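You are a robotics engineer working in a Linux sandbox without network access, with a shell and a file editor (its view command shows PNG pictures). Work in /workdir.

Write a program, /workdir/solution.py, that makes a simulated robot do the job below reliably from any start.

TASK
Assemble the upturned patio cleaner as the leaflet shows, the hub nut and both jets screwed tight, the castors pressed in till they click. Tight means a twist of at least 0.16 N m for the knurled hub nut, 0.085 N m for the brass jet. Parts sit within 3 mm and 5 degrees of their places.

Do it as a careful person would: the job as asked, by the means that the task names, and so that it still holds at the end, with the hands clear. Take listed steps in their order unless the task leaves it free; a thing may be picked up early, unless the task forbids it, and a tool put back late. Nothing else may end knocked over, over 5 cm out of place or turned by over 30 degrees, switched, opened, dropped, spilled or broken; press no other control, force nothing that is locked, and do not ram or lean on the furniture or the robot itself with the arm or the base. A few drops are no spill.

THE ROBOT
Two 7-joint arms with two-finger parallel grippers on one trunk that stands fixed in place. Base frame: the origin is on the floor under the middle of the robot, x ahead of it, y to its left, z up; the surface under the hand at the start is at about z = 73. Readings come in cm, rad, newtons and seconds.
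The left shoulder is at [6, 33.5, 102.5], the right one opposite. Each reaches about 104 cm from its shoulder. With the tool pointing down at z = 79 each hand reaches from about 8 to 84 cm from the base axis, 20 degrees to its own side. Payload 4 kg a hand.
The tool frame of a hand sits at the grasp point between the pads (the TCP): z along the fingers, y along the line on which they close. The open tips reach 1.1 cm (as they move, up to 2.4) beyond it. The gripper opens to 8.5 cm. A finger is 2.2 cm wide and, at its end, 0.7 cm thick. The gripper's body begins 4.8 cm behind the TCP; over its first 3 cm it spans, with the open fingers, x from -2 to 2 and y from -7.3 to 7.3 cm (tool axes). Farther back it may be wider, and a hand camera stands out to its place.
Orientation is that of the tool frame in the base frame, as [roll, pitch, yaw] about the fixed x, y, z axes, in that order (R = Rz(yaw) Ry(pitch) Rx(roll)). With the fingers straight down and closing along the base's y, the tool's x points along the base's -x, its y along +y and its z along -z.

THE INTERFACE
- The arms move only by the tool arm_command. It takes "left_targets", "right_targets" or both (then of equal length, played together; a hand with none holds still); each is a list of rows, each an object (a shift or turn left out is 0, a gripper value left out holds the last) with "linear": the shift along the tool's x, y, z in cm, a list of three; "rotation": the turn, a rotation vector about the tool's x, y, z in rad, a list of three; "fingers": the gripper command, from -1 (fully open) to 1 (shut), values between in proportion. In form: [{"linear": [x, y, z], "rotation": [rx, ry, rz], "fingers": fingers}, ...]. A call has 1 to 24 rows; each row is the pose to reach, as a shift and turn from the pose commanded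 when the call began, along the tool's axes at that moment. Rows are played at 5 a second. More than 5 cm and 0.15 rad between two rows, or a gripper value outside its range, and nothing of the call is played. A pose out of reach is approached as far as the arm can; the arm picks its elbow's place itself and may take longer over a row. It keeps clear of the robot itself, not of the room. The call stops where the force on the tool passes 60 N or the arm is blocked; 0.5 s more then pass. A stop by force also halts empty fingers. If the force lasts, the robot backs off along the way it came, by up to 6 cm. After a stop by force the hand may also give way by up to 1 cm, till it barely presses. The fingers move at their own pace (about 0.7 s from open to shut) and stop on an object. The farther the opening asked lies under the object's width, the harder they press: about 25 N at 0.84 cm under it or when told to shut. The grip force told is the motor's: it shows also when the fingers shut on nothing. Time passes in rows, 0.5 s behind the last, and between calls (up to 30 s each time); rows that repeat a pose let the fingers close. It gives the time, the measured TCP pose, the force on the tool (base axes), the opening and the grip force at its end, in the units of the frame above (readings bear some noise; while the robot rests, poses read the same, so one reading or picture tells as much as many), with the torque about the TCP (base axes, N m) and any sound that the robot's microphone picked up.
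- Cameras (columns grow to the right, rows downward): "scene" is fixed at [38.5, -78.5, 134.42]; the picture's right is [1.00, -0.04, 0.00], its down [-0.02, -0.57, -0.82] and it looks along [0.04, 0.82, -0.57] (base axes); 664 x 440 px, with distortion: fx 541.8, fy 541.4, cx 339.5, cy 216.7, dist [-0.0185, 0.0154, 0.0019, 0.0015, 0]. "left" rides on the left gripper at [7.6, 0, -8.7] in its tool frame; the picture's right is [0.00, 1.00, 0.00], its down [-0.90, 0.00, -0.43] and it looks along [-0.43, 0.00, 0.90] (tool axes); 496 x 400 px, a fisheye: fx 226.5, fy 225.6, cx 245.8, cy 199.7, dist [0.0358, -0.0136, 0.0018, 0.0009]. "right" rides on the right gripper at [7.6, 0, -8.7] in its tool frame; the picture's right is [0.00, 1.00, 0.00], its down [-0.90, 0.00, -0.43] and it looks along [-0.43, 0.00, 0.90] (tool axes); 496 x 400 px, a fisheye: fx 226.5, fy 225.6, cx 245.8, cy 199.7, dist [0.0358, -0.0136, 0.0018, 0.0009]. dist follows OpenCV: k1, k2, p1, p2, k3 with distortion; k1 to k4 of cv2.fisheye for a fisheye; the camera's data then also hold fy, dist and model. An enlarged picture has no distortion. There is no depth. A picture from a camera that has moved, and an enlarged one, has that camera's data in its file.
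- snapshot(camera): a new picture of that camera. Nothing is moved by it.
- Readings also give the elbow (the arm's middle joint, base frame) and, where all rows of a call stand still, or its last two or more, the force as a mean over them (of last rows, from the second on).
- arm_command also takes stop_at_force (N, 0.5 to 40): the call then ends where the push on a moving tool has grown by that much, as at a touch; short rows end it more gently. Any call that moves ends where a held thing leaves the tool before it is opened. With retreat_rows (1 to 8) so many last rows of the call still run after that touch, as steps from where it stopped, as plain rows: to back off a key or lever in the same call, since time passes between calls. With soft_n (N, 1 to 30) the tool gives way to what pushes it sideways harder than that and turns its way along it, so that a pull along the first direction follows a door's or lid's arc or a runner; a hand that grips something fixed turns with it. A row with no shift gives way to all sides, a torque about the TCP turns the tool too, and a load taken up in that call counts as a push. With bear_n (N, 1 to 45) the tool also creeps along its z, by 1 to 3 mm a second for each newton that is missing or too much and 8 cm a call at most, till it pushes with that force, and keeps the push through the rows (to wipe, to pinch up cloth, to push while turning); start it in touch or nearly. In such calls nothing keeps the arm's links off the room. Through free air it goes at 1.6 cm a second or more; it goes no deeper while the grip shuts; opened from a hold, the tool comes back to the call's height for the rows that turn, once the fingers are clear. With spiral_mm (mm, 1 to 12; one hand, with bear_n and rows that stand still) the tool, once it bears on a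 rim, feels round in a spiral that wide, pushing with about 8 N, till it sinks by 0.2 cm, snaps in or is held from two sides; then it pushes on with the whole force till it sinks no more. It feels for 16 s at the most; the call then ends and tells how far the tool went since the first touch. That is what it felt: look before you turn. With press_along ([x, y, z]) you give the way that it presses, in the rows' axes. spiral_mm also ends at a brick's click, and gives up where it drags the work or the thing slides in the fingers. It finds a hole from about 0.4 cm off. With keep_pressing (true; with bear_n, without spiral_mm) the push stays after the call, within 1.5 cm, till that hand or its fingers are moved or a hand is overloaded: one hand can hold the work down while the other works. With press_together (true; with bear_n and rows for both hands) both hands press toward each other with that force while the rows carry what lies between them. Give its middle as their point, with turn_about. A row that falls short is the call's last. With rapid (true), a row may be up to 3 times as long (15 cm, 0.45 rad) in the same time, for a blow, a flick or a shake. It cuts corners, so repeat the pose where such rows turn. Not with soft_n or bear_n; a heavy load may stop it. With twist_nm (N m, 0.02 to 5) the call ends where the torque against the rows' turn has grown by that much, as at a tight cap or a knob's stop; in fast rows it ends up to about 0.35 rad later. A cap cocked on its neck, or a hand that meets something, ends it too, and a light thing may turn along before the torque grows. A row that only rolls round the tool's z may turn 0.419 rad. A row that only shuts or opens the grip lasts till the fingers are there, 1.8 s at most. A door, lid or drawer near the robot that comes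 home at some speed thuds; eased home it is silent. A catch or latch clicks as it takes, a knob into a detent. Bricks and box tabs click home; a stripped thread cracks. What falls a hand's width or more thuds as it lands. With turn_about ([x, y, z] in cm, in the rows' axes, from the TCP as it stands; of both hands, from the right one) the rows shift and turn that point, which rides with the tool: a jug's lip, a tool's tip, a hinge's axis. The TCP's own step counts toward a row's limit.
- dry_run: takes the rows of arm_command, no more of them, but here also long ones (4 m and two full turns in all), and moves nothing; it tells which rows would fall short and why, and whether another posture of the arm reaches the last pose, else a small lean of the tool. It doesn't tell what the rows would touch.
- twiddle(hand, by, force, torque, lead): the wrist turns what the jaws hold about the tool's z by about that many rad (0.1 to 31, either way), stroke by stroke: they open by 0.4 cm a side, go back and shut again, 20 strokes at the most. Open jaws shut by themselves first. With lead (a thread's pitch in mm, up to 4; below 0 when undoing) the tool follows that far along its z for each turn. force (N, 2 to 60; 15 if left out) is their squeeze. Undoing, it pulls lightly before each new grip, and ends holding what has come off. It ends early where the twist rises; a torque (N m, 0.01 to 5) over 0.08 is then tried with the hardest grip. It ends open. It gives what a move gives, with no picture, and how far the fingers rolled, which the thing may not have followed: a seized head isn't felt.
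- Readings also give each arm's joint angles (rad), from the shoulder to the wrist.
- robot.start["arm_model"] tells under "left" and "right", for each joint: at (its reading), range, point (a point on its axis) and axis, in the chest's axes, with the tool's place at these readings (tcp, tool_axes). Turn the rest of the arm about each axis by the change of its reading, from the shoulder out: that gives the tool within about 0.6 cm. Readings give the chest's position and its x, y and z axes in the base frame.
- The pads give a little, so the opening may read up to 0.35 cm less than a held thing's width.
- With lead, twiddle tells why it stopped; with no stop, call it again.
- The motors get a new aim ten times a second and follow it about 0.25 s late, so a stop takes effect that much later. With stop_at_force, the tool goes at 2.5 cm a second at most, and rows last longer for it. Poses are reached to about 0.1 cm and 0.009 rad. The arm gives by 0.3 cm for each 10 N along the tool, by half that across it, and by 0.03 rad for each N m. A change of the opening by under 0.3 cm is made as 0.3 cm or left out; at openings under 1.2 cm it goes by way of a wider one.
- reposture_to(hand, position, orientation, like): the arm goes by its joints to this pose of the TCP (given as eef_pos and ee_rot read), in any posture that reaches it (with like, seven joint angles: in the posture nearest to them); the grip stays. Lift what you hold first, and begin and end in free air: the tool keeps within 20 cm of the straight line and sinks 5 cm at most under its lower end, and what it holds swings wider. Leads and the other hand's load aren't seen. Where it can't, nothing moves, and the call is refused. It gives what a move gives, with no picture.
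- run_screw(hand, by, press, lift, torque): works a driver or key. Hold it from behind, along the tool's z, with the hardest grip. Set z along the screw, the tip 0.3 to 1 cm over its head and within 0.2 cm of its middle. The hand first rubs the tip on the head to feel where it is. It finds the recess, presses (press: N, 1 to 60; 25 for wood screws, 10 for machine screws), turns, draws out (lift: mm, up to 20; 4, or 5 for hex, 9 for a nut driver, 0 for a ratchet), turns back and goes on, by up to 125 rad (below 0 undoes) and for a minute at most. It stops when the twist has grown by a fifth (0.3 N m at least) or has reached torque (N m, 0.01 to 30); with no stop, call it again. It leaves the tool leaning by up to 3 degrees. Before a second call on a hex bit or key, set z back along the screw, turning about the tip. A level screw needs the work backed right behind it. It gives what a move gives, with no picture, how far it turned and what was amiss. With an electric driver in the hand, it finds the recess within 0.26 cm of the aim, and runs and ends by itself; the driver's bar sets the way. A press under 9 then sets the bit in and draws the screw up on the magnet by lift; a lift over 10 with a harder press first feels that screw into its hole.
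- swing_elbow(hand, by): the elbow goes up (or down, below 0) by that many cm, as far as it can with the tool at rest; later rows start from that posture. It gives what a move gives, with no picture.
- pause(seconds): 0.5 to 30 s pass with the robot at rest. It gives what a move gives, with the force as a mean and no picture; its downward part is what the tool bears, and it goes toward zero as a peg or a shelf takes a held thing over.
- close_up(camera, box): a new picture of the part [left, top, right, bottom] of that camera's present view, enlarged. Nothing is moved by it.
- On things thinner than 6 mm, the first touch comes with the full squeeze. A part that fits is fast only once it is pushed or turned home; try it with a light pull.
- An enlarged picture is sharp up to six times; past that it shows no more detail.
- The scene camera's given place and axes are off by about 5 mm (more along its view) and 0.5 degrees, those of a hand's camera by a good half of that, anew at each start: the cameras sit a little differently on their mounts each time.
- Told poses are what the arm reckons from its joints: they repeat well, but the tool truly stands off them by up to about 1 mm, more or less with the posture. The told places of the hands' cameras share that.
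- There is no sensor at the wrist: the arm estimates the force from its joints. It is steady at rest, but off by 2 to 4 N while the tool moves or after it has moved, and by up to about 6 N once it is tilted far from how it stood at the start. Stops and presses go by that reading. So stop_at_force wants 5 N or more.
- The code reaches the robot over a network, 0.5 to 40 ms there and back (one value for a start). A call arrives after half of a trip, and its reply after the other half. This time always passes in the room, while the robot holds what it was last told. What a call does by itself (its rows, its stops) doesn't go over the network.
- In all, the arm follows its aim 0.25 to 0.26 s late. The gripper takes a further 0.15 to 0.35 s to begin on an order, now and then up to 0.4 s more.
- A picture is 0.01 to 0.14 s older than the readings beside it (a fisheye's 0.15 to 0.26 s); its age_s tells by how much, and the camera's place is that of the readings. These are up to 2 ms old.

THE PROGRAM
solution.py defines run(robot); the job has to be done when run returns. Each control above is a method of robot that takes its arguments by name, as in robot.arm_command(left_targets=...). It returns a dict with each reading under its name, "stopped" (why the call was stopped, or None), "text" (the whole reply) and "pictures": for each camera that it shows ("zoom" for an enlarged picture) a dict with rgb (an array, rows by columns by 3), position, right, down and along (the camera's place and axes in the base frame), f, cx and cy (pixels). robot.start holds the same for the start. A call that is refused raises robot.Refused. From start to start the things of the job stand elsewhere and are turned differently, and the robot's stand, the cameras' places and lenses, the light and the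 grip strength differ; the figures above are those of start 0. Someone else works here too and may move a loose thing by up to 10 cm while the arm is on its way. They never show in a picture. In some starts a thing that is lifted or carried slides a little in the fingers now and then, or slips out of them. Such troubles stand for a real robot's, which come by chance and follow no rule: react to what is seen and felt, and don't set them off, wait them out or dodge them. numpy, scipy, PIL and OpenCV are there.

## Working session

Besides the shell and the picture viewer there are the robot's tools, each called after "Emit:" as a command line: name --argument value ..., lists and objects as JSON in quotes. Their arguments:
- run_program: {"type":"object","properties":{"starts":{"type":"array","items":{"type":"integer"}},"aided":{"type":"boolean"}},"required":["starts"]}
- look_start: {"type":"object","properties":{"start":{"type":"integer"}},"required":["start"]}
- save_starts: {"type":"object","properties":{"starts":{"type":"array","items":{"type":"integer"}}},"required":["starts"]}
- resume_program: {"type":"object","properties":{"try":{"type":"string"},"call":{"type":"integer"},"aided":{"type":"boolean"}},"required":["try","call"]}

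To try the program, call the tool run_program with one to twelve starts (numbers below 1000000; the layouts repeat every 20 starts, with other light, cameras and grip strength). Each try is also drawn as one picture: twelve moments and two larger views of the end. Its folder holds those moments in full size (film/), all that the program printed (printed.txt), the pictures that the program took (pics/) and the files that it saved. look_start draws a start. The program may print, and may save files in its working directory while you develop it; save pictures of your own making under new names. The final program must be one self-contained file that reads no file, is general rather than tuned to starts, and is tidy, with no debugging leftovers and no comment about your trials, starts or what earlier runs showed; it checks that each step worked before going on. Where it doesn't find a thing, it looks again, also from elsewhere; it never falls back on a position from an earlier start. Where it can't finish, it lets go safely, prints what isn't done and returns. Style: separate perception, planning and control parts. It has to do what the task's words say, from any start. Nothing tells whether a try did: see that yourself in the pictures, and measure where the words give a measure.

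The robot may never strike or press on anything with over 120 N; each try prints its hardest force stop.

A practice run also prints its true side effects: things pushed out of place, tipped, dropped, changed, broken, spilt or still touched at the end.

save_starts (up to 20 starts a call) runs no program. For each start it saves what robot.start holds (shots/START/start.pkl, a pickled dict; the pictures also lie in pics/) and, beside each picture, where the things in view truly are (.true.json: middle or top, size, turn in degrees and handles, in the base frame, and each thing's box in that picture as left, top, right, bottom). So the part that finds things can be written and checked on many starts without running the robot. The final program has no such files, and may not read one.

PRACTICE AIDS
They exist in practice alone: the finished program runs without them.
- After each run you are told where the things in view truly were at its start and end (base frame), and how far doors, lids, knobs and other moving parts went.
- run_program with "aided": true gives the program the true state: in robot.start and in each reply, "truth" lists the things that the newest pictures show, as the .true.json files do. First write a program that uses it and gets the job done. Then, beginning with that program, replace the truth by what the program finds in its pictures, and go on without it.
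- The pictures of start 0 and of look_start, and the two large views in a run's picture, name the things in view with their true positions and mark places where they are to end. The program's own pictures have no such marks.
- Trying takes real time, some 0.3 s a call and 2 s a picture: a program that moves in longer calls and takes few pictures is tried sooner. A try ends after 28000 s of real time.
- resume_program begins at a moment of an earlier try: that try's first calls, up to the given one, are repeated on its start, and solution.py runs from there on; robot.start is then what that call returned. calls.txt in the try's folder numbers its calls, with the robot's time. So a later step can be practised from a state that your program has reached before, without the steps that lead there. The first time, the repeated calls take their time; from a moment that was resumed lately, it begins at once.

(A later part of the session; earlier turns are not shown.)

View /tmp/m.png

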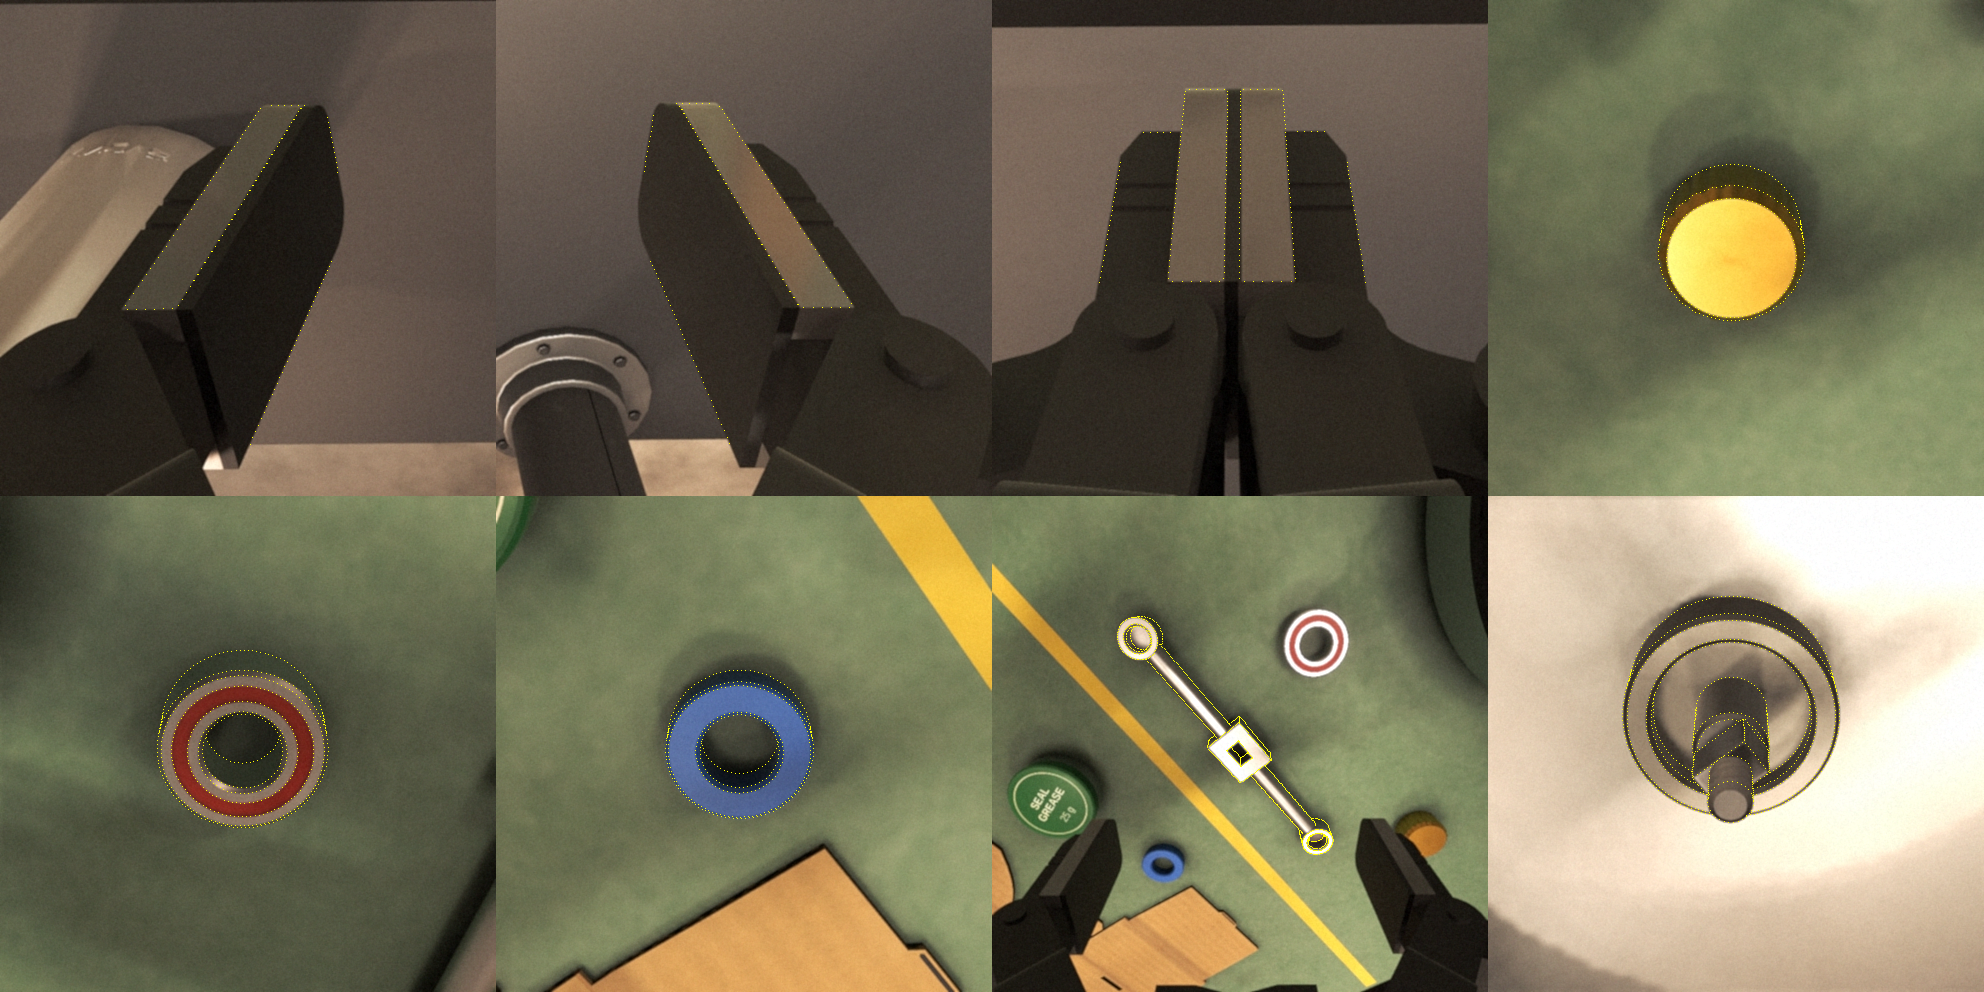

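```bash
cd /workdir && ls && wc -l src/* dev/* tools/* && cat src/a_geometry.py src/b_solids.py
```

```text
dev
pics
runs
shots
solution.py
src
start0
tools
  100 src/a_geometry.py
  135 src/b_solids.py
  151 src/d_vision.py
   60 src/f_kinematics.py
   48 dev/base.py
   46 dev/builders.py
   44 dev/bundle.py
   47 dev/measure.py
    1 dev/model0.py
   64 dev/x.py
   23 tools/dv.py
   12 tools/geo.py
    1 tools/last.sh
   16 tools/lay.py
    2 tools/logs.py
   14 tools/mont.py
    5 tools/sheet.py
  769 total
import functools
import itertools
import math

import cv2
import numpy as np
from scipy.spatial.transform import Rotation

# ======================================================================================
# Geometry
# ======================================================================================

UP = np.array([0.0, 0.0, 1.0])


def unit(vector):
    return vector / np.maximum(np.linalg.norm(vector, axis=-1, keepdims=True), 1e-9)


def rotation(vector):
    return cv2.Rodrigues(np.asarray(vector, float))[0]


def rotation_vector(matrix):
    return Rotation.from_matrix(matrix[:3, :3]).as_rotvec()


def frame(position=(0, 0, 0), axes=None):
    pose = np.eye(4)
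    pose[:3, 3] = position
    if axes is not None:
        pose[:3, :3] = axes[:3, :3]
    return pose


def shift(x=0.0, y=0.0, z=0.0):
    return frame((x, y, z))


def turn(x=0.0, y=0.0, z=0.0):
    return frame(axes=rotation((x, y, z)))


def inverse(pose):
    return frame(-pose[:3, :3].T @ pose[:3, 3], pose[:3, :3].T)


def apply(pose, points):
    return np.asarray(points, float) @ pose[:3, :3].T + pose[:3, 3]


def nudged(pose, step):
    """The pose shifted by step[:3] and turned about its origin by step[3:], in outer axes."""
    return frame(pose[:3, 3] + step[:3], rotation(step[3:]) @ pose[:3, :3])


def difference(pose, origin):
    """The step that nudges origin to pose."""
    return np.r_[pose[:3, 3] - origin[:3, 3], rotation_vector(pose[:3, :3] @ origin[:3, :3].T)]


def distance(pose, other):
    return float(np.linalg.norm(pose[:3, 3] - other[:3, 3]))


def heading(vector):
    return math.atan2(vector[1], vector[0])


def level(angle):
    return np.array([math.cos(angle), math.sin(angle), 0.0])


def lean(pose):
    """The angle between a pose's z axis and the vertical."""
    return math.acos(np.clip(pose[2, 2], -1, 1))


def wrap(angle, period=2 * math.pi):
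    return (angle + period / 2) % period - period / 2


def swing(start, end):
    """The shortest turn that takes one direction to another."""
    axis = np.cross(start, end)
    size = np.linalg.norm(axis)
    if size < 1e-6:
        axis = np.cross(start, (0.6, 0.8, 0.0))
    return frame(axes=rotation(unit(axis) * math.atan2(size, np.dot(start, end))))


def ring(radius, count, phase=0.0):
    angles = phase + np.arange(count) * 2 * math.pi / count
    return radius * np.c_[np.cos(angles), np.sin(angles)]


def rectangle(half_x, half_y):
    return np.array([(half_x, half_y), (-half_x, half_y), (-half_x, -half_y), (half_x, -half_y)])


class Section:
    """A filled plane figure that tells quickly whether points lie in it."""

    def __init__(self, outline, hole=None):
        self.low = outline.min(0) - 0.1
        self.cell = max(0.01, np.ptp(outline, axis=0).max() / 800)
        columns, rows = np.ceil((outline.max(0) + 0.1 - self.low) / self.cell).astype(int)
        mask = np.zeros((rows, columns), np.uint8)
        for figure, value in ((outline, 1), (hole, 0)):
            if figure is not None:
                cv2.fillPoly(mask, [np.round((figure - self.low) / self.cell).astype(np.int32)], value)
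        self.mask = cv2.erode(mask, np.ones((5, 5), np.uint8)).astype(bool)

    def holds(self, first, second):
        rows, columns = self.mask.shape
        column = np.clip((first - self.low[0]) / self.cell + 0.5, 0, columns - 1).astype(int)
        row = np.clip((second - self.low[1]) / self.cell + 0.5, 0, rows - 1).astype(int)
        return self.mask[row, column]


def straight_edge(start, end, spacing):
    start, end = np.asarray(start, float), np.asarray(end, float)
    count = max(1, round(np.linalg.norm(end - start) / spacing))
    points = start + np.outer((np.arange(count) + 0.5) / count, end - start)
    return points, np.tile(unit(end - start), (count, 1))


class Lathe:
    """A solid turned about z. Its profile lists (radius, z); marks are circles drawn on it."""

    def __init__(self, profile, place=None, marks=()):
        self.profile = np.array(profile, float)
        self.place = np.eye(4) if place is None else place
        self.circles = [corner for corner in list(profile) + list(marks) if corner[0] > 0]
        radius = self.profile[:, 0].max()
        self.bounds = np.array([(-radius, -radius, self.profile[:, 1].min()),
                                (radius, radius, self.profile[:, 1].max())])

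    def section(self):
        return Section(np.where(self.profile == 0, (-0.1, 0), self.profile))

    def holds(self, points):
        return self.section.holds(np.hypot(points[..., 0], points[..., 1]), points[..., 2])

    def edges(self, eye, spacing):
        for radius, z in self.circles:
            around = ring(1, max(8, round(2 * math.pi * radius / spacing)))
            yield (np.c_[radius * around, np.full(len(around), z)],
                   np.c_[-around[:, 1], around[:, 0], np.zeros(len(around))])
        for (r0, z0), (r1, z1) in zip(self.profile[:-1], self.profile[1:]):
            if z1 - z0 < 0.15 or min(r0, r1) <= 0:
                continue
            cosine = (r0 + (r1 - r0) * (eye[2] - z0) / (z1 - z0)) / max(math.hypot(*eye[:2]), 1e-6)
            if abs(cosine) < 0.95:
                for side in (-1, 1):
                    outward = level(heading(eye) + side * math.acos(cosine))
                    yield straight_edge(r0 * outward + z0 * UP, r1 * outward + z1 * UP, spacing)


class Prism:
    """A plane outline, perhaps with a hole, drawn out along z from bottom to top."""

    def __init__(self, outline, bottom, top, place=None, hole=None):
        self.figures = [np.array(figure, float) for figure in (outline, hole) if figure is not None]
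        self.place = np.eye(4) if place is None else place
        self.bounds = np.array([(*self.figures[0].min(0), bottom), (*self.figures[0].max(0), top)])

    def section(self):
        return Section(*self.figures)

    def holds(self, points):
        bottom, top = self.bounds[:, 2]
        between = (points[..., 2] > bottom + 0.02) & (points[..., 2] < top - 0.02)
        return between & self.section.holds(points[..., 0], points[..., 1])

    def edges(self, eye, spacing):
        bottom, top = self.bounds[:, 2]
        for figure in self.figures:
            for corner, following in zip(figure, np.roll(figure, -1, 0)):
                yield straight_edge((*corner, bottom), (*corner, top), spacing)
                for z in (bottom, top):
                    yield straight_edge((*corner, z), (*following, z), spacing)


class Strokes:
    """Straight lines that are seen but hide nothing."""

    def __init__(self, lines):
        self.lines = np.array(lines, float)
        self.place = np.eye(4)
        self.bounds = np.zeros((2, 3))

    def edges(self, eye, spacing):
        for start, end in self.lines:
            yield straight_edge(start, end, spacing)


class Shape:
    """A rigid thing made of solids."""

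    def __init__(self, *solids):
        self.solids = solids

    def edges(self, eye, spacing):
        """Points on all creases and on the outlines seen from eye, with their directions."""
        points, tangents = [], []
        for solid in self.solids:
            for along, tangent in solid.edges(apply(inverse(solid.place), eye), spacing):
                points.append(apply(solid.place, along))
                tangents.append(tangent @ solid.place[:3, :3].T)
        return np.vstack(points), np.vstack(tangents)

    def hides(self, points, eye):
        """Which of the points this shape hides from eye."""
        hidden = np.zeros(len(points), bool)
        for solid in self.solids:
            back = inverse(solid.place)
            start = apply(back, points)
            way = apply(back, eye) - start
            length = np.linalg.norm(way, axis=1)
            way = way / length[:, None]
            crossings = (solid.bounds[:, None] - start) / np.where(abs(way) < 1e-9, 1e-9, way)
            enter = np.maximum(crossings.min(0).max(1), 0.03)
            leave = np.minimum(crossings.max(0).min(1), length)
            rays = np.flatnonzero((enter < leave) & ~hidden)
            if len(rays):
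                depth = (leave - enter)[rays]
                steps = np.linspace(0, 1, int(np.clip(depth.max() / 0.12, 8, 60)))
                reach = enter[rays, None] + depth[:, None] * steps
                hidden[rays] = solid.holds(start[rays, None] + reach[..., None] * way[rays, None]).any(1)
        return hidden
```

```bash
cd /workdir && cat src/d_vision.py src/f_kinematics.py
```

```text
class View:
    """An enlarged picture from a hand's camera, with the fields that shapes are matched to."""

    def __init__(self, picture, mount=None, screens=()):
        self.rgb = np.asarray(picture["rgb"], np.float32)
        self.told = frame(picture["position"],
                          Rotation.from_matrix(np.c_[picture["right"], picture["down"], picture["along"]]).as_matrix())
        self.pose = self.told if mount is None else self.told @ mount
        self.focal = picture["f"]
        self.centre = np.array([picture["cx"], picture["cy"]])
        self.screens = list(screens)
        self.fields = {}

    @property
    def eye(self):
        return self.pose[:3, 3]

    def project(self, points):
        local = apply(inverse(self.pose), points)
        return self.focal * local[..., :2] / np.maximum(local[..., 2:], 0.5) + self.centre

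    def at_height(self, pixels, z):
        """Where the rays of these pixels meet a level plane."""
        flat = (np.asarray(pixels, float) - self.centre) / self.focal
        rays = np.concatenate([flat, np.ones_like(flat[..., :1])], -1) @ self.pose[:3, :3].T
        return self.eye + rays * (z - self.eye[2]) / np.minimum(rays[..., 2:], -1e-3)

    def scale(self, point):
        """Pixels for each centimetre at a point."""
        return self.focal / max(np.dot(point - self.eye, self.pose[:3, 2]), 1.0)

    def shows(self, pixels, border=3):
        rows, columns = self.rgb.shape[:2]
        return ((pixels >= border) & (pixels < (columns - border, rows - border))).all(-1)

    def field(self, blur):
        """Thin edges of like weight, as vectors at twice the angle of their normals."""
        if not self.fields:
            self.fields[0] = edge_field(self.rgb)
        blur = 0.8 * 1.3 ** max(0, round(math.log(blur / 0.8, 1.3)))
        if blur not in self.fields:
            self.fields[blur] = cv2.GaussianBlur(self.fields[0], (0, 0), blur) * (2.5 * blur)
        return self.fields[blur]


def sample(image, pixels):
    """The image's values between its pixels; zero outside it."""
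    grid = np.asarray(pixels, np.float32).reshape(-1, 2)
    padded = np.concatenate([grid, np.zeros((-len(grid) % 1024, 2), np.float32)]).reshape(-1, 1024, 2)
    values = cv2.remap(image, padded, None, cv2.INTER_LINEAR)
    return values.reshape(-1, *image.shape[2:])[:len(grid)].reshape(*pixels.shape[:-1], *image.shape[2:])


def edge_field(rgb):
    image = np.log(cv2.GaussianBlur(rgb, (0, 0), 0.9) + 25)
    across, downward = cv2.Scharr(image, -1, 1, 0) / 32, cv2.Scharr(image, -1, 0, 1) / 32
    doubled = np.dstack([(across ** 2 - downward ** 2).mean(2), (2 * across * downward).mean(2)])
    energy = np.hypot(doubled[..., 0], doubled[..., 1])
    angle = 0.5 * np.arctan2(doubled[..., 1], doubled[..., 0])
    step = np.dstack([np.cos(angle), np.sin(angle)])
    grid = np.dstack(np.indices(energy.shape, np.float32)[::-1])
    ahead, behind = (cv2.remap(energy, grid + sign * step, None, cv2.INTER_LINEAR) for sign in (1, -1))
    crest = (energy >= ahead) & (energy > behind)
    floor = max(8 * np.median(energy), 0.012 ** 2)
    return (doubled * (crest / (energy + floor))[..., None]).astype(np.float32)


def visible_edges(shape, pose, view, spacing, screens=()):
    """The shape's edge points and directions, in its own frame, that the view can show."""
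    eye = apply(inverse(pose), view.eye)
    points, tangents = shape.edges(eye, spacing)
    kept = view.shows(view.project(apply(pose, points)))
    points, tangents = points[kept], tangents[kept]
    for other, place in [(shape, pose), *screens, *view.screens]:
        if len(points):
            back = inverse(place)
            kept = ~other.hides(apply(back @ pose, points), apply(back, view.eye))
            points, tangents = points[kept], tangents[kept]
    return points, tangents


def image_edges(view, pose, points, tangents):
    """Pixels, normals and doubled normals of edge points, and how much of their length shows."""
    pixels = view.project(apply(pose, points))
    along = (view.project(apply(pose, points + 0.01 * tangents)) - pixels) * 100
    weight = np.minimum(np.linalg.norm(along, axis=1) / view.scale(pose[:3, 3]), 1.0)
    normal = unit(along)[:, ::-1] * (1, -1)
    return pixels, normal, np.c_[normal[:, 0] ** 2 - normal[:, 1] ** 2, 2 * normal.prod(1)], weight


def edge_offsets(view, pose, points, tangents, reach):
    """For each edge point: how far the picture's edges draw it, in pixels, and how strongly."""
    pixels, normal, doubled, weight = image_edges(view, pose, points, tangents)
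    reach = max(reach * view.scale(pose[:3, 3]), 1.0)
    offsets = np.linspace(-2.5, 2.5, 17) * reach
    found = sample(view.field(reach / 4), pixels[:, None] + offsets[:, None] * normal[:, None])
    pull = np.maximum((found * doubled[:, None]).sum(2), 0) ** 2 * np.exp(-0.5 * (offsets / reach) ** 2)
    total = pull.sum(1)
    return normal, pull @ offsets / (total + 1e-6), weight * total / (total + 0.5)


def edge_equations(view, pose, points, tangents, reach):
    """Weighted rows that tie a small step of the pose to the offsets seen, in cm."""
    normal, offsets, weight = edge_offsets(view, pose, points, tangents, reach)
    world = apply(pose, points)
    local = apply(inverse(view.pose), world)
    slope = np.c_[normal, -(normal * local[:, :2]).sum(1) / local[:, 2]] @ view.pose[:3, :3].T
    root = np.sqrt(weight)
    return (np.c_[slope, np.cross(world - pose[:3, 3], slope)] * root[:, None],
            offsets * local[:, 2] / view.focal * root)


def match(shape, pose, views, screens=(), spacing=0.12):
    """The share of the shape's visible edges that the pictures show in their places."""
    found = total = 0.0
    for view in views:
        points, tangents = visible_edges(shape, pose, view, spacing, screens)
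        if len(points):
            pixels, _, doubled, weight = image_edges(view, pose, points, tangents)
            blur = max(1.0, 0.025 * view.scale(pose[:3, 3]))
            found += np.clip((sample(view.field(blur), pixels) * doubled).sum(1), -0.2, 0.8) @ weight / 0.8
            total += weight.sum()
    return found / (total + 5)


def refine(shape, pose, views, stiffness, reaches, screens=(), spacing=0.12, anchor=None):
    """Draw the pose to the pictures' edges. Stiffness (6 x 6) holds it to the anchor."""
    anchor = pose if anchor is None else anchor
    for reach in reaches:
        seen = [(view, *visible_edges(shape, pose, view, spacing, screens)) for view in views]
        seen = [entry for entry in seen if len(entry[1])]
        for _ in range(6 if seen else 0):
            rows, offsets = (np.concatenate(part) for part in
                             zip(*(edge_equations(view, pose, *edges, reach) for view, *edges in seen)))
            trust = 1 / (4 * reach) ** 2
            normal = trust * rows.T @ rows
            step = np.linalg.solve(normal + stiffness,
                                   trust * rows.T @ offsets - stiffness @ difference(pose, anchor))
            pose = nudged(pose, 1.3 * step)
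    return pose


def held_to(position, angles, axes=None):
    """The stiffness for these doubts of position and angle along the given axes."""
    stiffness = np.diag(1 / np.r_[position, angles] ** 2)
    if axes is None:
        return stiffness
    both = np.kron(np.eye(2), axes[:3, :3])
    return both @ stiffness @ both.T


class Kinematics:
    """One arm's joints. All methods work on many postures at once."""

    def __init__(self, model, chest, side):
        self.at = np.array(model["at"])
        self.limits = np.array(model["range"])
        self.points = apply(chest, model["point"])
        self.axes = unit(np.array(model["axis"])) @ chest[:3, :3].T
        self.tool = chest @ frame(model["tcp"], Rotation.from_matrix(np.transpose(model["tool_axes"])).as_matrix())
        self.easy = np.array([0.0, 0.6, -0.45, 1.6, 0.3, 1.1, 0.0])

    def forward(self, joints):
        """The tool's poses, and a point on each joint's axis with that axis."""
        count = len(joints)
        axes, origin = np.tile(np.eye(3), (count, 1, 1)), np.zeros((count, 3))
        points, directions = np.empty((count, 7, 3)), np.empty((count, 7, 3))
        for joint, (point, axis) in enumerate(zip(self.points, self.axes)):
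            points[:, joint], directions[:, joint] = axes @ point + origin, axes @ axis
            angle = (joints[:, joint] - self.at[joint])[:, None, None]
            cross = np.cross(np.eye(3), axis)
            axes = axes @ (np.eye(3) + np.sin(angle) * cross + (1 - np.cos(angle)) * (cross @ cross))
            origin = points[:, joint] - axes @ point
        poses = np.tile(np.eye(4), (count, 1, 1))
        poses[:, :3, :3], poses[:, :3, 3] = axes @ self.tool[:3, :3], axes @ self.tool[:3, 3] + origin
        return poses, points, directions

    def margin(self, joints):
        """How far the joint nearest its end is from it."""
        return np.minimum(joints - self.limits[:, 0], self.limits[:, 1] - joints).min(-1)

    def solve(self, targets, start=None):
        """Postures for these poses, and the joints' margins (below 0 where out of reach).

        With a start they are the postures nearest to it, else easy ones with the elbow up.
        """
        targets = np.asarray(targets)
        joints = np.tile(self.easy, (len(targets), 1)) if start is None else start + np.zeros((len(targets), 1))
        rounds = 36 if start is None else 10
        for remaining in range(rounds, 0, -1):
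            poses, points, axes = self.forward(joints)
            error = np.c_[(targets[:, :3, 3] - poses[:, :3, 3]) / 30,
                          Rotation.from_matrix(targets[:, :3, :3] @ poses[:, :3, :3].transpose(0, 2, 1)).as_rotvec()]
            slopes = np.concatenate([np.cross(axes, poses[:, None, :3, 3] - points) / 30, axes], 2)
            drift = np.zeros_like(joints)
            if start is None:
                drift[:, 6] = (error[:, 3:] * axes[:, 6]).sum(1)
                if remaining > 4:
                    squeeze = (np.maximum(self.limits[:, 0] + 0.5 - joints, 0)
                               - np.maximum(joints - self.limits[:, 1] + 0.5, 0))
                    drift += 0.9 * squeeze + (self.easy - joints) * (0, 0.1, 0.2, 0, 0.05, 0, 0)
            remainder = error - np.einsum("nj,njk->nk", drift, slopes)
            gram = slopes.transpose(0, 2, 1) @ slopes + 1e-3 * np.eye(6)
            step = drift + (slopes @ np.linalg.solve(gram, remainder[..., None]))[..., 0]
            joints[:, :6] += step[:, :6] / np.maximum(1, abs(step[:, :6]).max(1, keepdims=True) / 0.35)
            joints[:, 6] += step[:, 6]
            if start is None:
                joints[:, 6] = wrap(joints[:, 6])
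        return joints, np.where(np.linalg.norm(error, axis=1) < 0.01, self.margin(joints), -1.0)
```

```bash
cd /workdir && cat dev/bundle.py dev/builders.py /tmp/f.py tools/dv.py tools/logs.py
```

```text
import sys; sys.path.insert(0,'/workdir/tools')
from dv import *; from logs import log
G=load('a','b','d'); globals().update({k:v for k,v in G.items() if not k.startswith('__')})
def toolpose(l):
    h=l['hand']; return frame(l['last'][h+'_eef_pos'],Rotation.from_euler('xyz',l['last'][h+'_ee_rot']).as_matrix())
def bundle(obs,par,free,poses,mounts,reaches,sp=.12,psig=.15):
    """obs: (build,view,posekey,mountkey); poses/mounts: key->dict(now,anchor,sig)"""
    par=dict(par); par0=dict(par); nf=len(free)
    var=[v for v in list(poses.values())+list(mounts.values())]
    for i,v in enumerate(var): v['o']=nf+6*i
    n=nf+6*len(var)
    for reach in reaches:
        vis=None
        for it in range(4):
            cache={}; A=np.zeros((n,n)); b=np.zeros(n); vis2=[]
            for oi,(build,v,pk,mk) in enumerate(obs):
                if build not in cache: cache[build]=[build(par)]+[build({**par,k:par[k]+1e-4}) for k in free]
                sh,*shs=cache[build]; pose=poses[pk]['now']; v.pose=v.told@mounts[mk]['now']
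                eye=apply(inverse(pose),v.eye); P,T=sh.edges(eye,sp)
                if vis is not None and len(vis[oi])==len(P): k=vis[oi]
                else:
                    k=v.shows(v.project(apply(pose,P)))
                    for o,pl in [(sh,pose),*v.screens]:
                        if k.any(): k[k]&=~o.hides(apply(inverse(pl)@pose,P[k]),apply(inverse(pl),v.eye))
                vis2.append(k)
                if k.sum()<3: continue
                rows,off=edge_equations(v,pose,P[k],T[k],reach)
                R=np.zeros((len(off),nf+12)); R[:,nf:nf+6]=rows
                for j,s2 in enumerate(shs):
                    P2=s2.edges(eye,sp)[0]
                    if len(P2)==len(P): R[:,j]=(((P2-P)[k]/1e-4@pose[:3,:3].T)*rows[:,:3]).sum(1)
                Rt=v.told[:3,:3]
                R[:,nf+6:nf+9]=-rows[:,:3]@Rt; R[:,nf+9:]=-(rows[:,3:]+np.cross(pose[:3,3]-v.eye,rows[:,:3]))@Rt
                idx=np.r_[np.arange(nf),poses[pk]['o']+np.arange(6),mounts[mk]['o']+np.arange(6)].astype(int)
                w=1/(4*reach)**2; A[np.ix_(idx,idx)]+=w*R.T@R; b[idx]+=w*R.T@off
            vis=vis2
            sig=np.concatenate([[psig]*nf]+[v['sig'] for v in var])
            cur=np.concatenate([[par[k]-par0[k] for k in free]]+[difference(v['now'],v['anchor']) for v in var])
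            d=np.linalg.solve(A+np.diag(1/sig**2),b-cur/sig**2)*1.2
            for j,k in enumerate(free): par[k]+=d[j]
            for v in var: v['now']=nudged(v['now'],d[v['o']:v['o']+6])
    for build,v,pk,mk in obs: v.pose=v.told@mounts[mk]['now']
    return par
def var(p,sig,now=None): return dict(now=p if now is None else now,anchor=p,sig=np.array(sig,float))
exec(open('/workdir/dev/bundle.py').read())
np.set_printoptions(suppress=True,precision=3,linewidth=170)
class N:
    def __init__(s,p,pre): s.__dict__.update({k[len(pre):]:v for k,v in p.items() if k.startswith(pre)})
def fing(p,op):
    g=N(p,'f_'); y0=g.yo if op else -g.sq; t=g.zo if op else g.zs; a=1.1; L=[]
    for s in(-1,1):
        for y in [0,g.t2]: L.append(((a,s*(y0+y),t-g.L),(a,s*(y0+y),t-.7)))
        L.append(((a,s*y0,t-g.L),(a,s*(y0+g.t2),t-g.L)))
        L.append(((1.,s*y0,t-g.sz),(1.,s*(y0+g.t2),t-g.sz)))
        if op:
            L.append(((-.5,s*(y0-g.t1),t),(.5,s*(y0-g.t1),t))); L.append(((-a,s*(y0-g.t1),t-3.6),(-a,s*(y0-g.t1),t-.7)))
        else:
            L.append(((.65,s*.7,t-g.bz),(.65,s*1.1,t-g.bz))); L.append(((.65,s*g.by,t-1.5),(.65,s*g.by,t-3.6)))
    return Shape(Strokes(L))
fo=lambda p:fing(p,1); fs=lambda p:fing(p,0)
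def brg(p):
    g=N(p,'b_'); return Shape(Lathe([(g.ri,0),(g.ro,0),(g.ro,g.h-g.c),(g.ro-g.c,g.h),(g.ri+g.c,g.h),(g.ri,g.h-g.c)],marks=[(g.a,g.h),(g.b,g.h)]))
def col(p):
    g=N(p,'c_'); return Shape(Lathe([(g.ri,0),(g.ro,0),(g.ro,g.h-g.c),(g.ro-g.c,g.h),(g.ri+g.c2,g.h),(g.ri,g.h-g.c2)]))
def nut(p):
    g=N(p,'n_'); return Shape(Lathe([(0,0),(g.ro,0),(g.ro,g.h-g.c),(g.rt,g.h),(0,g.h)]))
def hub(p):
    g=N(p,'h_'); return Shape(Lathe([(0,g.fz),(g.cr,g.fz),(g.cr,g.ct-.1),(g.cr-.1,g.ct),(g.ci+g.cc,g.ct),(g.ci,g.ct-g.cc),(g.ci,g.cf),(g.sr,g.cf),(g.sr,g.sz-.1),(g.sr-.1,g.sz),(0,g.sz)]),
        Prism(rectangle(g.kx,g.ky),g.sz,g.kz),Lathe([(0,g.kz),(g.tr,g.kz),(g.tr,g.tz),(0,g.tz)]))
def bar(p):
    g=N(p,'r_'); S=[Prism(rectangle(g.bx,g.by),0,g.h,hole=rectangle(g.kx,g.ky))]
    for s in (0,math.pi):
        S.append(Lathe([(0,0),(g.r,0),(g.r,g.h2),(g.hr+g.c,g.h2),(g.hr,g.h2-g.c),(g.hr,g.hb),(0,g.hb)],turn(z=s)@shift(g.L)))
        S.append(Lathe([(0,1.3),(g.tr,1.3),(g.tr,g.L-.8),(0,g.L-.8)],turn(z=s)@shift(z=g.tz)@turn(y=math.pi/2)))
    return Shape(*S)
def jet(p):
    g=N(p,'j_'); return Shape(Lathe([(0,0),(g.r-.1,0),(g.r,.1),(g.r,g.a),(0,g.a)]),Prism(ring(g.R,6),g.a,g.b),Lathe([(0,g.b),(g.n,g.b),(g.n,g.t),(0,g.t)]))
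def castor(p):
    g=N(p,'k_'); W=shift(g.wx,0,g.wz)@turn(x=math.pi/2)
    fork=[(g.f0,g.cz),(g.f1,g.cz),(g.f2x,g.f2z),(g.f3x,g.f3z),(g.f4x,g.f4z)]
    return Shape(Lathe([(0,0),(g.r-.1,0),(g.r,.1),(g.r,g.sz),(g.cr,g.sz),(g.cr,g.cz),(0,g.cz)],marks=[(g.r,g.m1),(g.r,g.m2)]),
      Lathe([(0,-g.ww),(g.wr-g.wc,-g.ww),(g.wr,-g.ww+g.wd),(g.wr,g.ww-g.wd),(g.wr-g.wc,g.ww),(0,g.ww)],W,marks=[(g.hr,g.ww),(g.hr,-g.ww)]),
      Prism(fork,g.p0,g.p1,turn(x=math.pi/2)),Prism(fork,-g.p1,-g.p0,turn(x=math.pi/2)))
def P(pre,**k): return {pre+a:b for a,b in k.items()}
PAR={**P('f_',yo=4.4,sq=-.07,zo=1.2,zs=2.5,L=3.85,t1=.13,t2=.5,sz=.3,bz=.7,by=1.26),
 **P('b_',ri=.75,ro=1.6,h=1.28,c=.083,a=1.025,b=1.325),**P('c_',ri=.75,ro=1.4,h=.8,c=.056,c2=.078),**P('n_',ro=1.39,h=1.47,c=.21,rt=1.21),
 **P('h_',fz=.28,cr=2.2,ct=1.68,ci=1.62,cc=.1,cf=1.08,sr=.733,sz=3.18,kx=.585,ky=.38,kz=4.31,tr=.387,tz=5.49),
 **P('r_',bx=1.43,by=1.16,h=1.18,kx=.63,ky=.43,r=1.,h2=1.18,hr=.585,c=.1,hb=.37,L=7.8,tr=.52,tz=.57),**P('j_',r=.5,a=.61,R=.923,b=1.6,n=.45,t=1.97),
 **P('k_',r=.4,sz=2.,cr=1.08,cz=2.65,m1=.42,m2=.62,wx=-.75,wz=4.27,wr=1.5,ww=.6,wc=.13,wd=.13,hr=.92,p0=.75,p1=.9,f0=-.8,f1=.75,f2x=-.33,f2z=4.65,f3x=-.88,f3z=4.87,f4x=-1.32,f4z=4.3)}
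def keys(pre,but=()): return [k for k in PAR if k.startswith(pre) and k[2:] not in but]
exec(open('/workdir/dev/builders.py').read())
old,M0=pickle.load(open('/tmp/mounts.pkl','rb'))
obs=[];poses={};mounts={}; ob2=[]; ob3=[]
B={'ball bearing':brg,'seal collar':col,'knurled hub nut':nut,'patio cleaner deck':hub,'spray bar':bar}
par={**old,**{k:PAR[k] for k in keys('f_')}}
for s in range(1,11):
    for i,l in enumerate(log(s)):
        mk=(s,l['hand'])
        if mk==(3,'right'): continue
        mounts.setdefault(mk,var(np.eye(4),[.3,.3,.5,.005,.005,.005],M0[mk]))
        if l['tag'] in('open','shut'):
            poses[s,i]=var(toolpose(l),[1e-5]*6)
            obs.append((fo if l['tag']=='open' else fs,View(l['pic']),(s,i),mk))
        elif 'was' in l:
            t=l['was']; Z=shift(*t['centre'][:2],73)@turn(z=math.radians(t['yaw']))
            if t['name'] in B:
                poses[s,i]=var(Z,[.06,.06,.04,1e-4,1e-4,.01]); ob2.append((B[t['name']],View(l['pic']),(s,i),mk))
            elif 'jet' in t['name']:
                poses[s,i]=var(Z@shift(z=.8)@turn(x=math.pi/2)@shift(z=-.985),[.06,.06,.04,1e-3,1e-3,.01]); ob3.append((jet,View(l['pic']),(s,i),mk))
            elif t['centre'][2]==74.0:
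                v=View(l['pic'],M0[mk]); c=[Z@shift(z=1.02)@turn(x=math.pi/2+.035)@turn(z=f)@shift(.585,0,-2.885) for f in(-.09,math.pi+.09)]
                c=[refine(castor(par),p,[v],held_to([.06,.06,.05],[.05,.05,.02]),[.12,.08,.05]) for p in c]
                p=max(c,key=lambda p:match(castor(par),p,[v])); poses[s,i]=var(p,[.06,.06,.05,.05,.05,.03]); ob3.append((castor,v,(s,i),mk))
fixed={k:var(m['now'],[1e-5]*6) for k,m in mounts.items()}
par=bundle(obs,par,keys('f_'),poses,fixed,[.15,.1,.06,.03])
par=bundle(obs+ob2,par,keys('f_')+['b_h','c_h','n_h','h_ct','h_cr','h_fz','h_tz','h_kz','h_sz','h_cf','r_L','r_h'],poses,mounts,[.06,.04,.02,.015])
fixed={k:var(m['now'],[1e-5]*6) for k,m in mounts.items()}
par=bundle(ob3,par,keys('j_')+keys('k_'),poses,fixed,[.08,.05,.03,.02,.015])
print({k:round(float(v),3) for k,v in par.items() if v!=PAR[k]})
M=np.array([difference(m['now'],np.eye(4)) for m in mounts.values()]); print(M.mean(0),M.std(0))
print([round(float(np.mean([match(b(par),poses[pk]['now'],[v]) for b,v,pk,mk in obs if mk==k])),2) for k in mounts])
for b in list(B.values())+[jet,castor]:
    E=np.array([difference(poses[pk]['now'],poses[pk]['anchor'])[:3] for bb,v,pk,mk in ob2+ob3 if bb is b]); print(b.__name__,E.mean(0),E.std(0),np.round([match(b(par),poses[pk]['now'],[v]) for bb,v,pk,mk in ob2+ob3 if bb is b],2))
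R=np.array([poses[pk]['now'][2]-(0,0,0,73) for bb,v,pk,mk in ob3 if bb is castor]); print(np.median(R,0),R.std(0),(R[:,1]>0).mean())
pickle.dump((par,{k:m['now'] for k,m in mounts.items()}),open('/tmp/mounts2.pkl','wb'))
sheet([overlay(G,v,[(b(par),poses[pk]['now'])],2)[200:800,200:800] for b,v,pk,mk in [ob3[i] for i in(0,2,3,6,8,10)]],3)
import pickle,glob,sys,time
def load(*names):
    g={}
    for n in names: exec(compile(open(glob.glob(f'/workdir/src/{n}_*.py')[0]).read(),n,'exec'),g)
    return g
import numpy as np,cv2
def overlay(G,view,items,up=1,col=(0,255,255),sp=0.08):
    im=np.ascontiguousarray(np.clip(view.rgb,0,255).astype(np.uint8)[:,:,::-1])
    if up!=1: im=cv2.resize(im,None,fx=up,fy=up,interpolation=cv2.INTER_CUBIC)
    for it in items:
        sh,pose=it[:2]
        p,t=G['visible_edges'](sh,pose,view,sp,it[2] if len(it)>2 else ())
        for u in (view.project(G['apply'](pose,p))+.5)*up-.5: cv2.circle(im,(int(round(u[0])),int(round(u[1]))),0 if up<2 else 1,col,-1)
    return im
def sheet(ims,cols,out='/tmp/m.png',s=1.,labels=None):
    h=max(i.shape[0] for i in ims);w=max(i.shape[1] for i in ims);o=[]
    for k,i in enumerate(ims):
        z=np.zeros((h,w,3),np.uint8);z[:i.shape[0],:i.shape[1]]=i
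        if s!=1: z=cv2.resize(z,None,fx=s,fy=s,interpolation=cv2.INTER_AREA)
        if labels: cv2.putText(z,str(labels[k]),(3,14),0,.45,(0,255,255))
        o.append(z)
    while len(o)%cols:o.append(o[0]*0)
    cv2.imwrite(out,np.vstack([np.hstack(o[i:i+cols]) for i in range(0,len(o),cols)]))
import pickle,glob
def log(s,run='014'): return pickle.load(open(f'/workdir/runs/{run}_start{s}/log.pkl','rb'))
```

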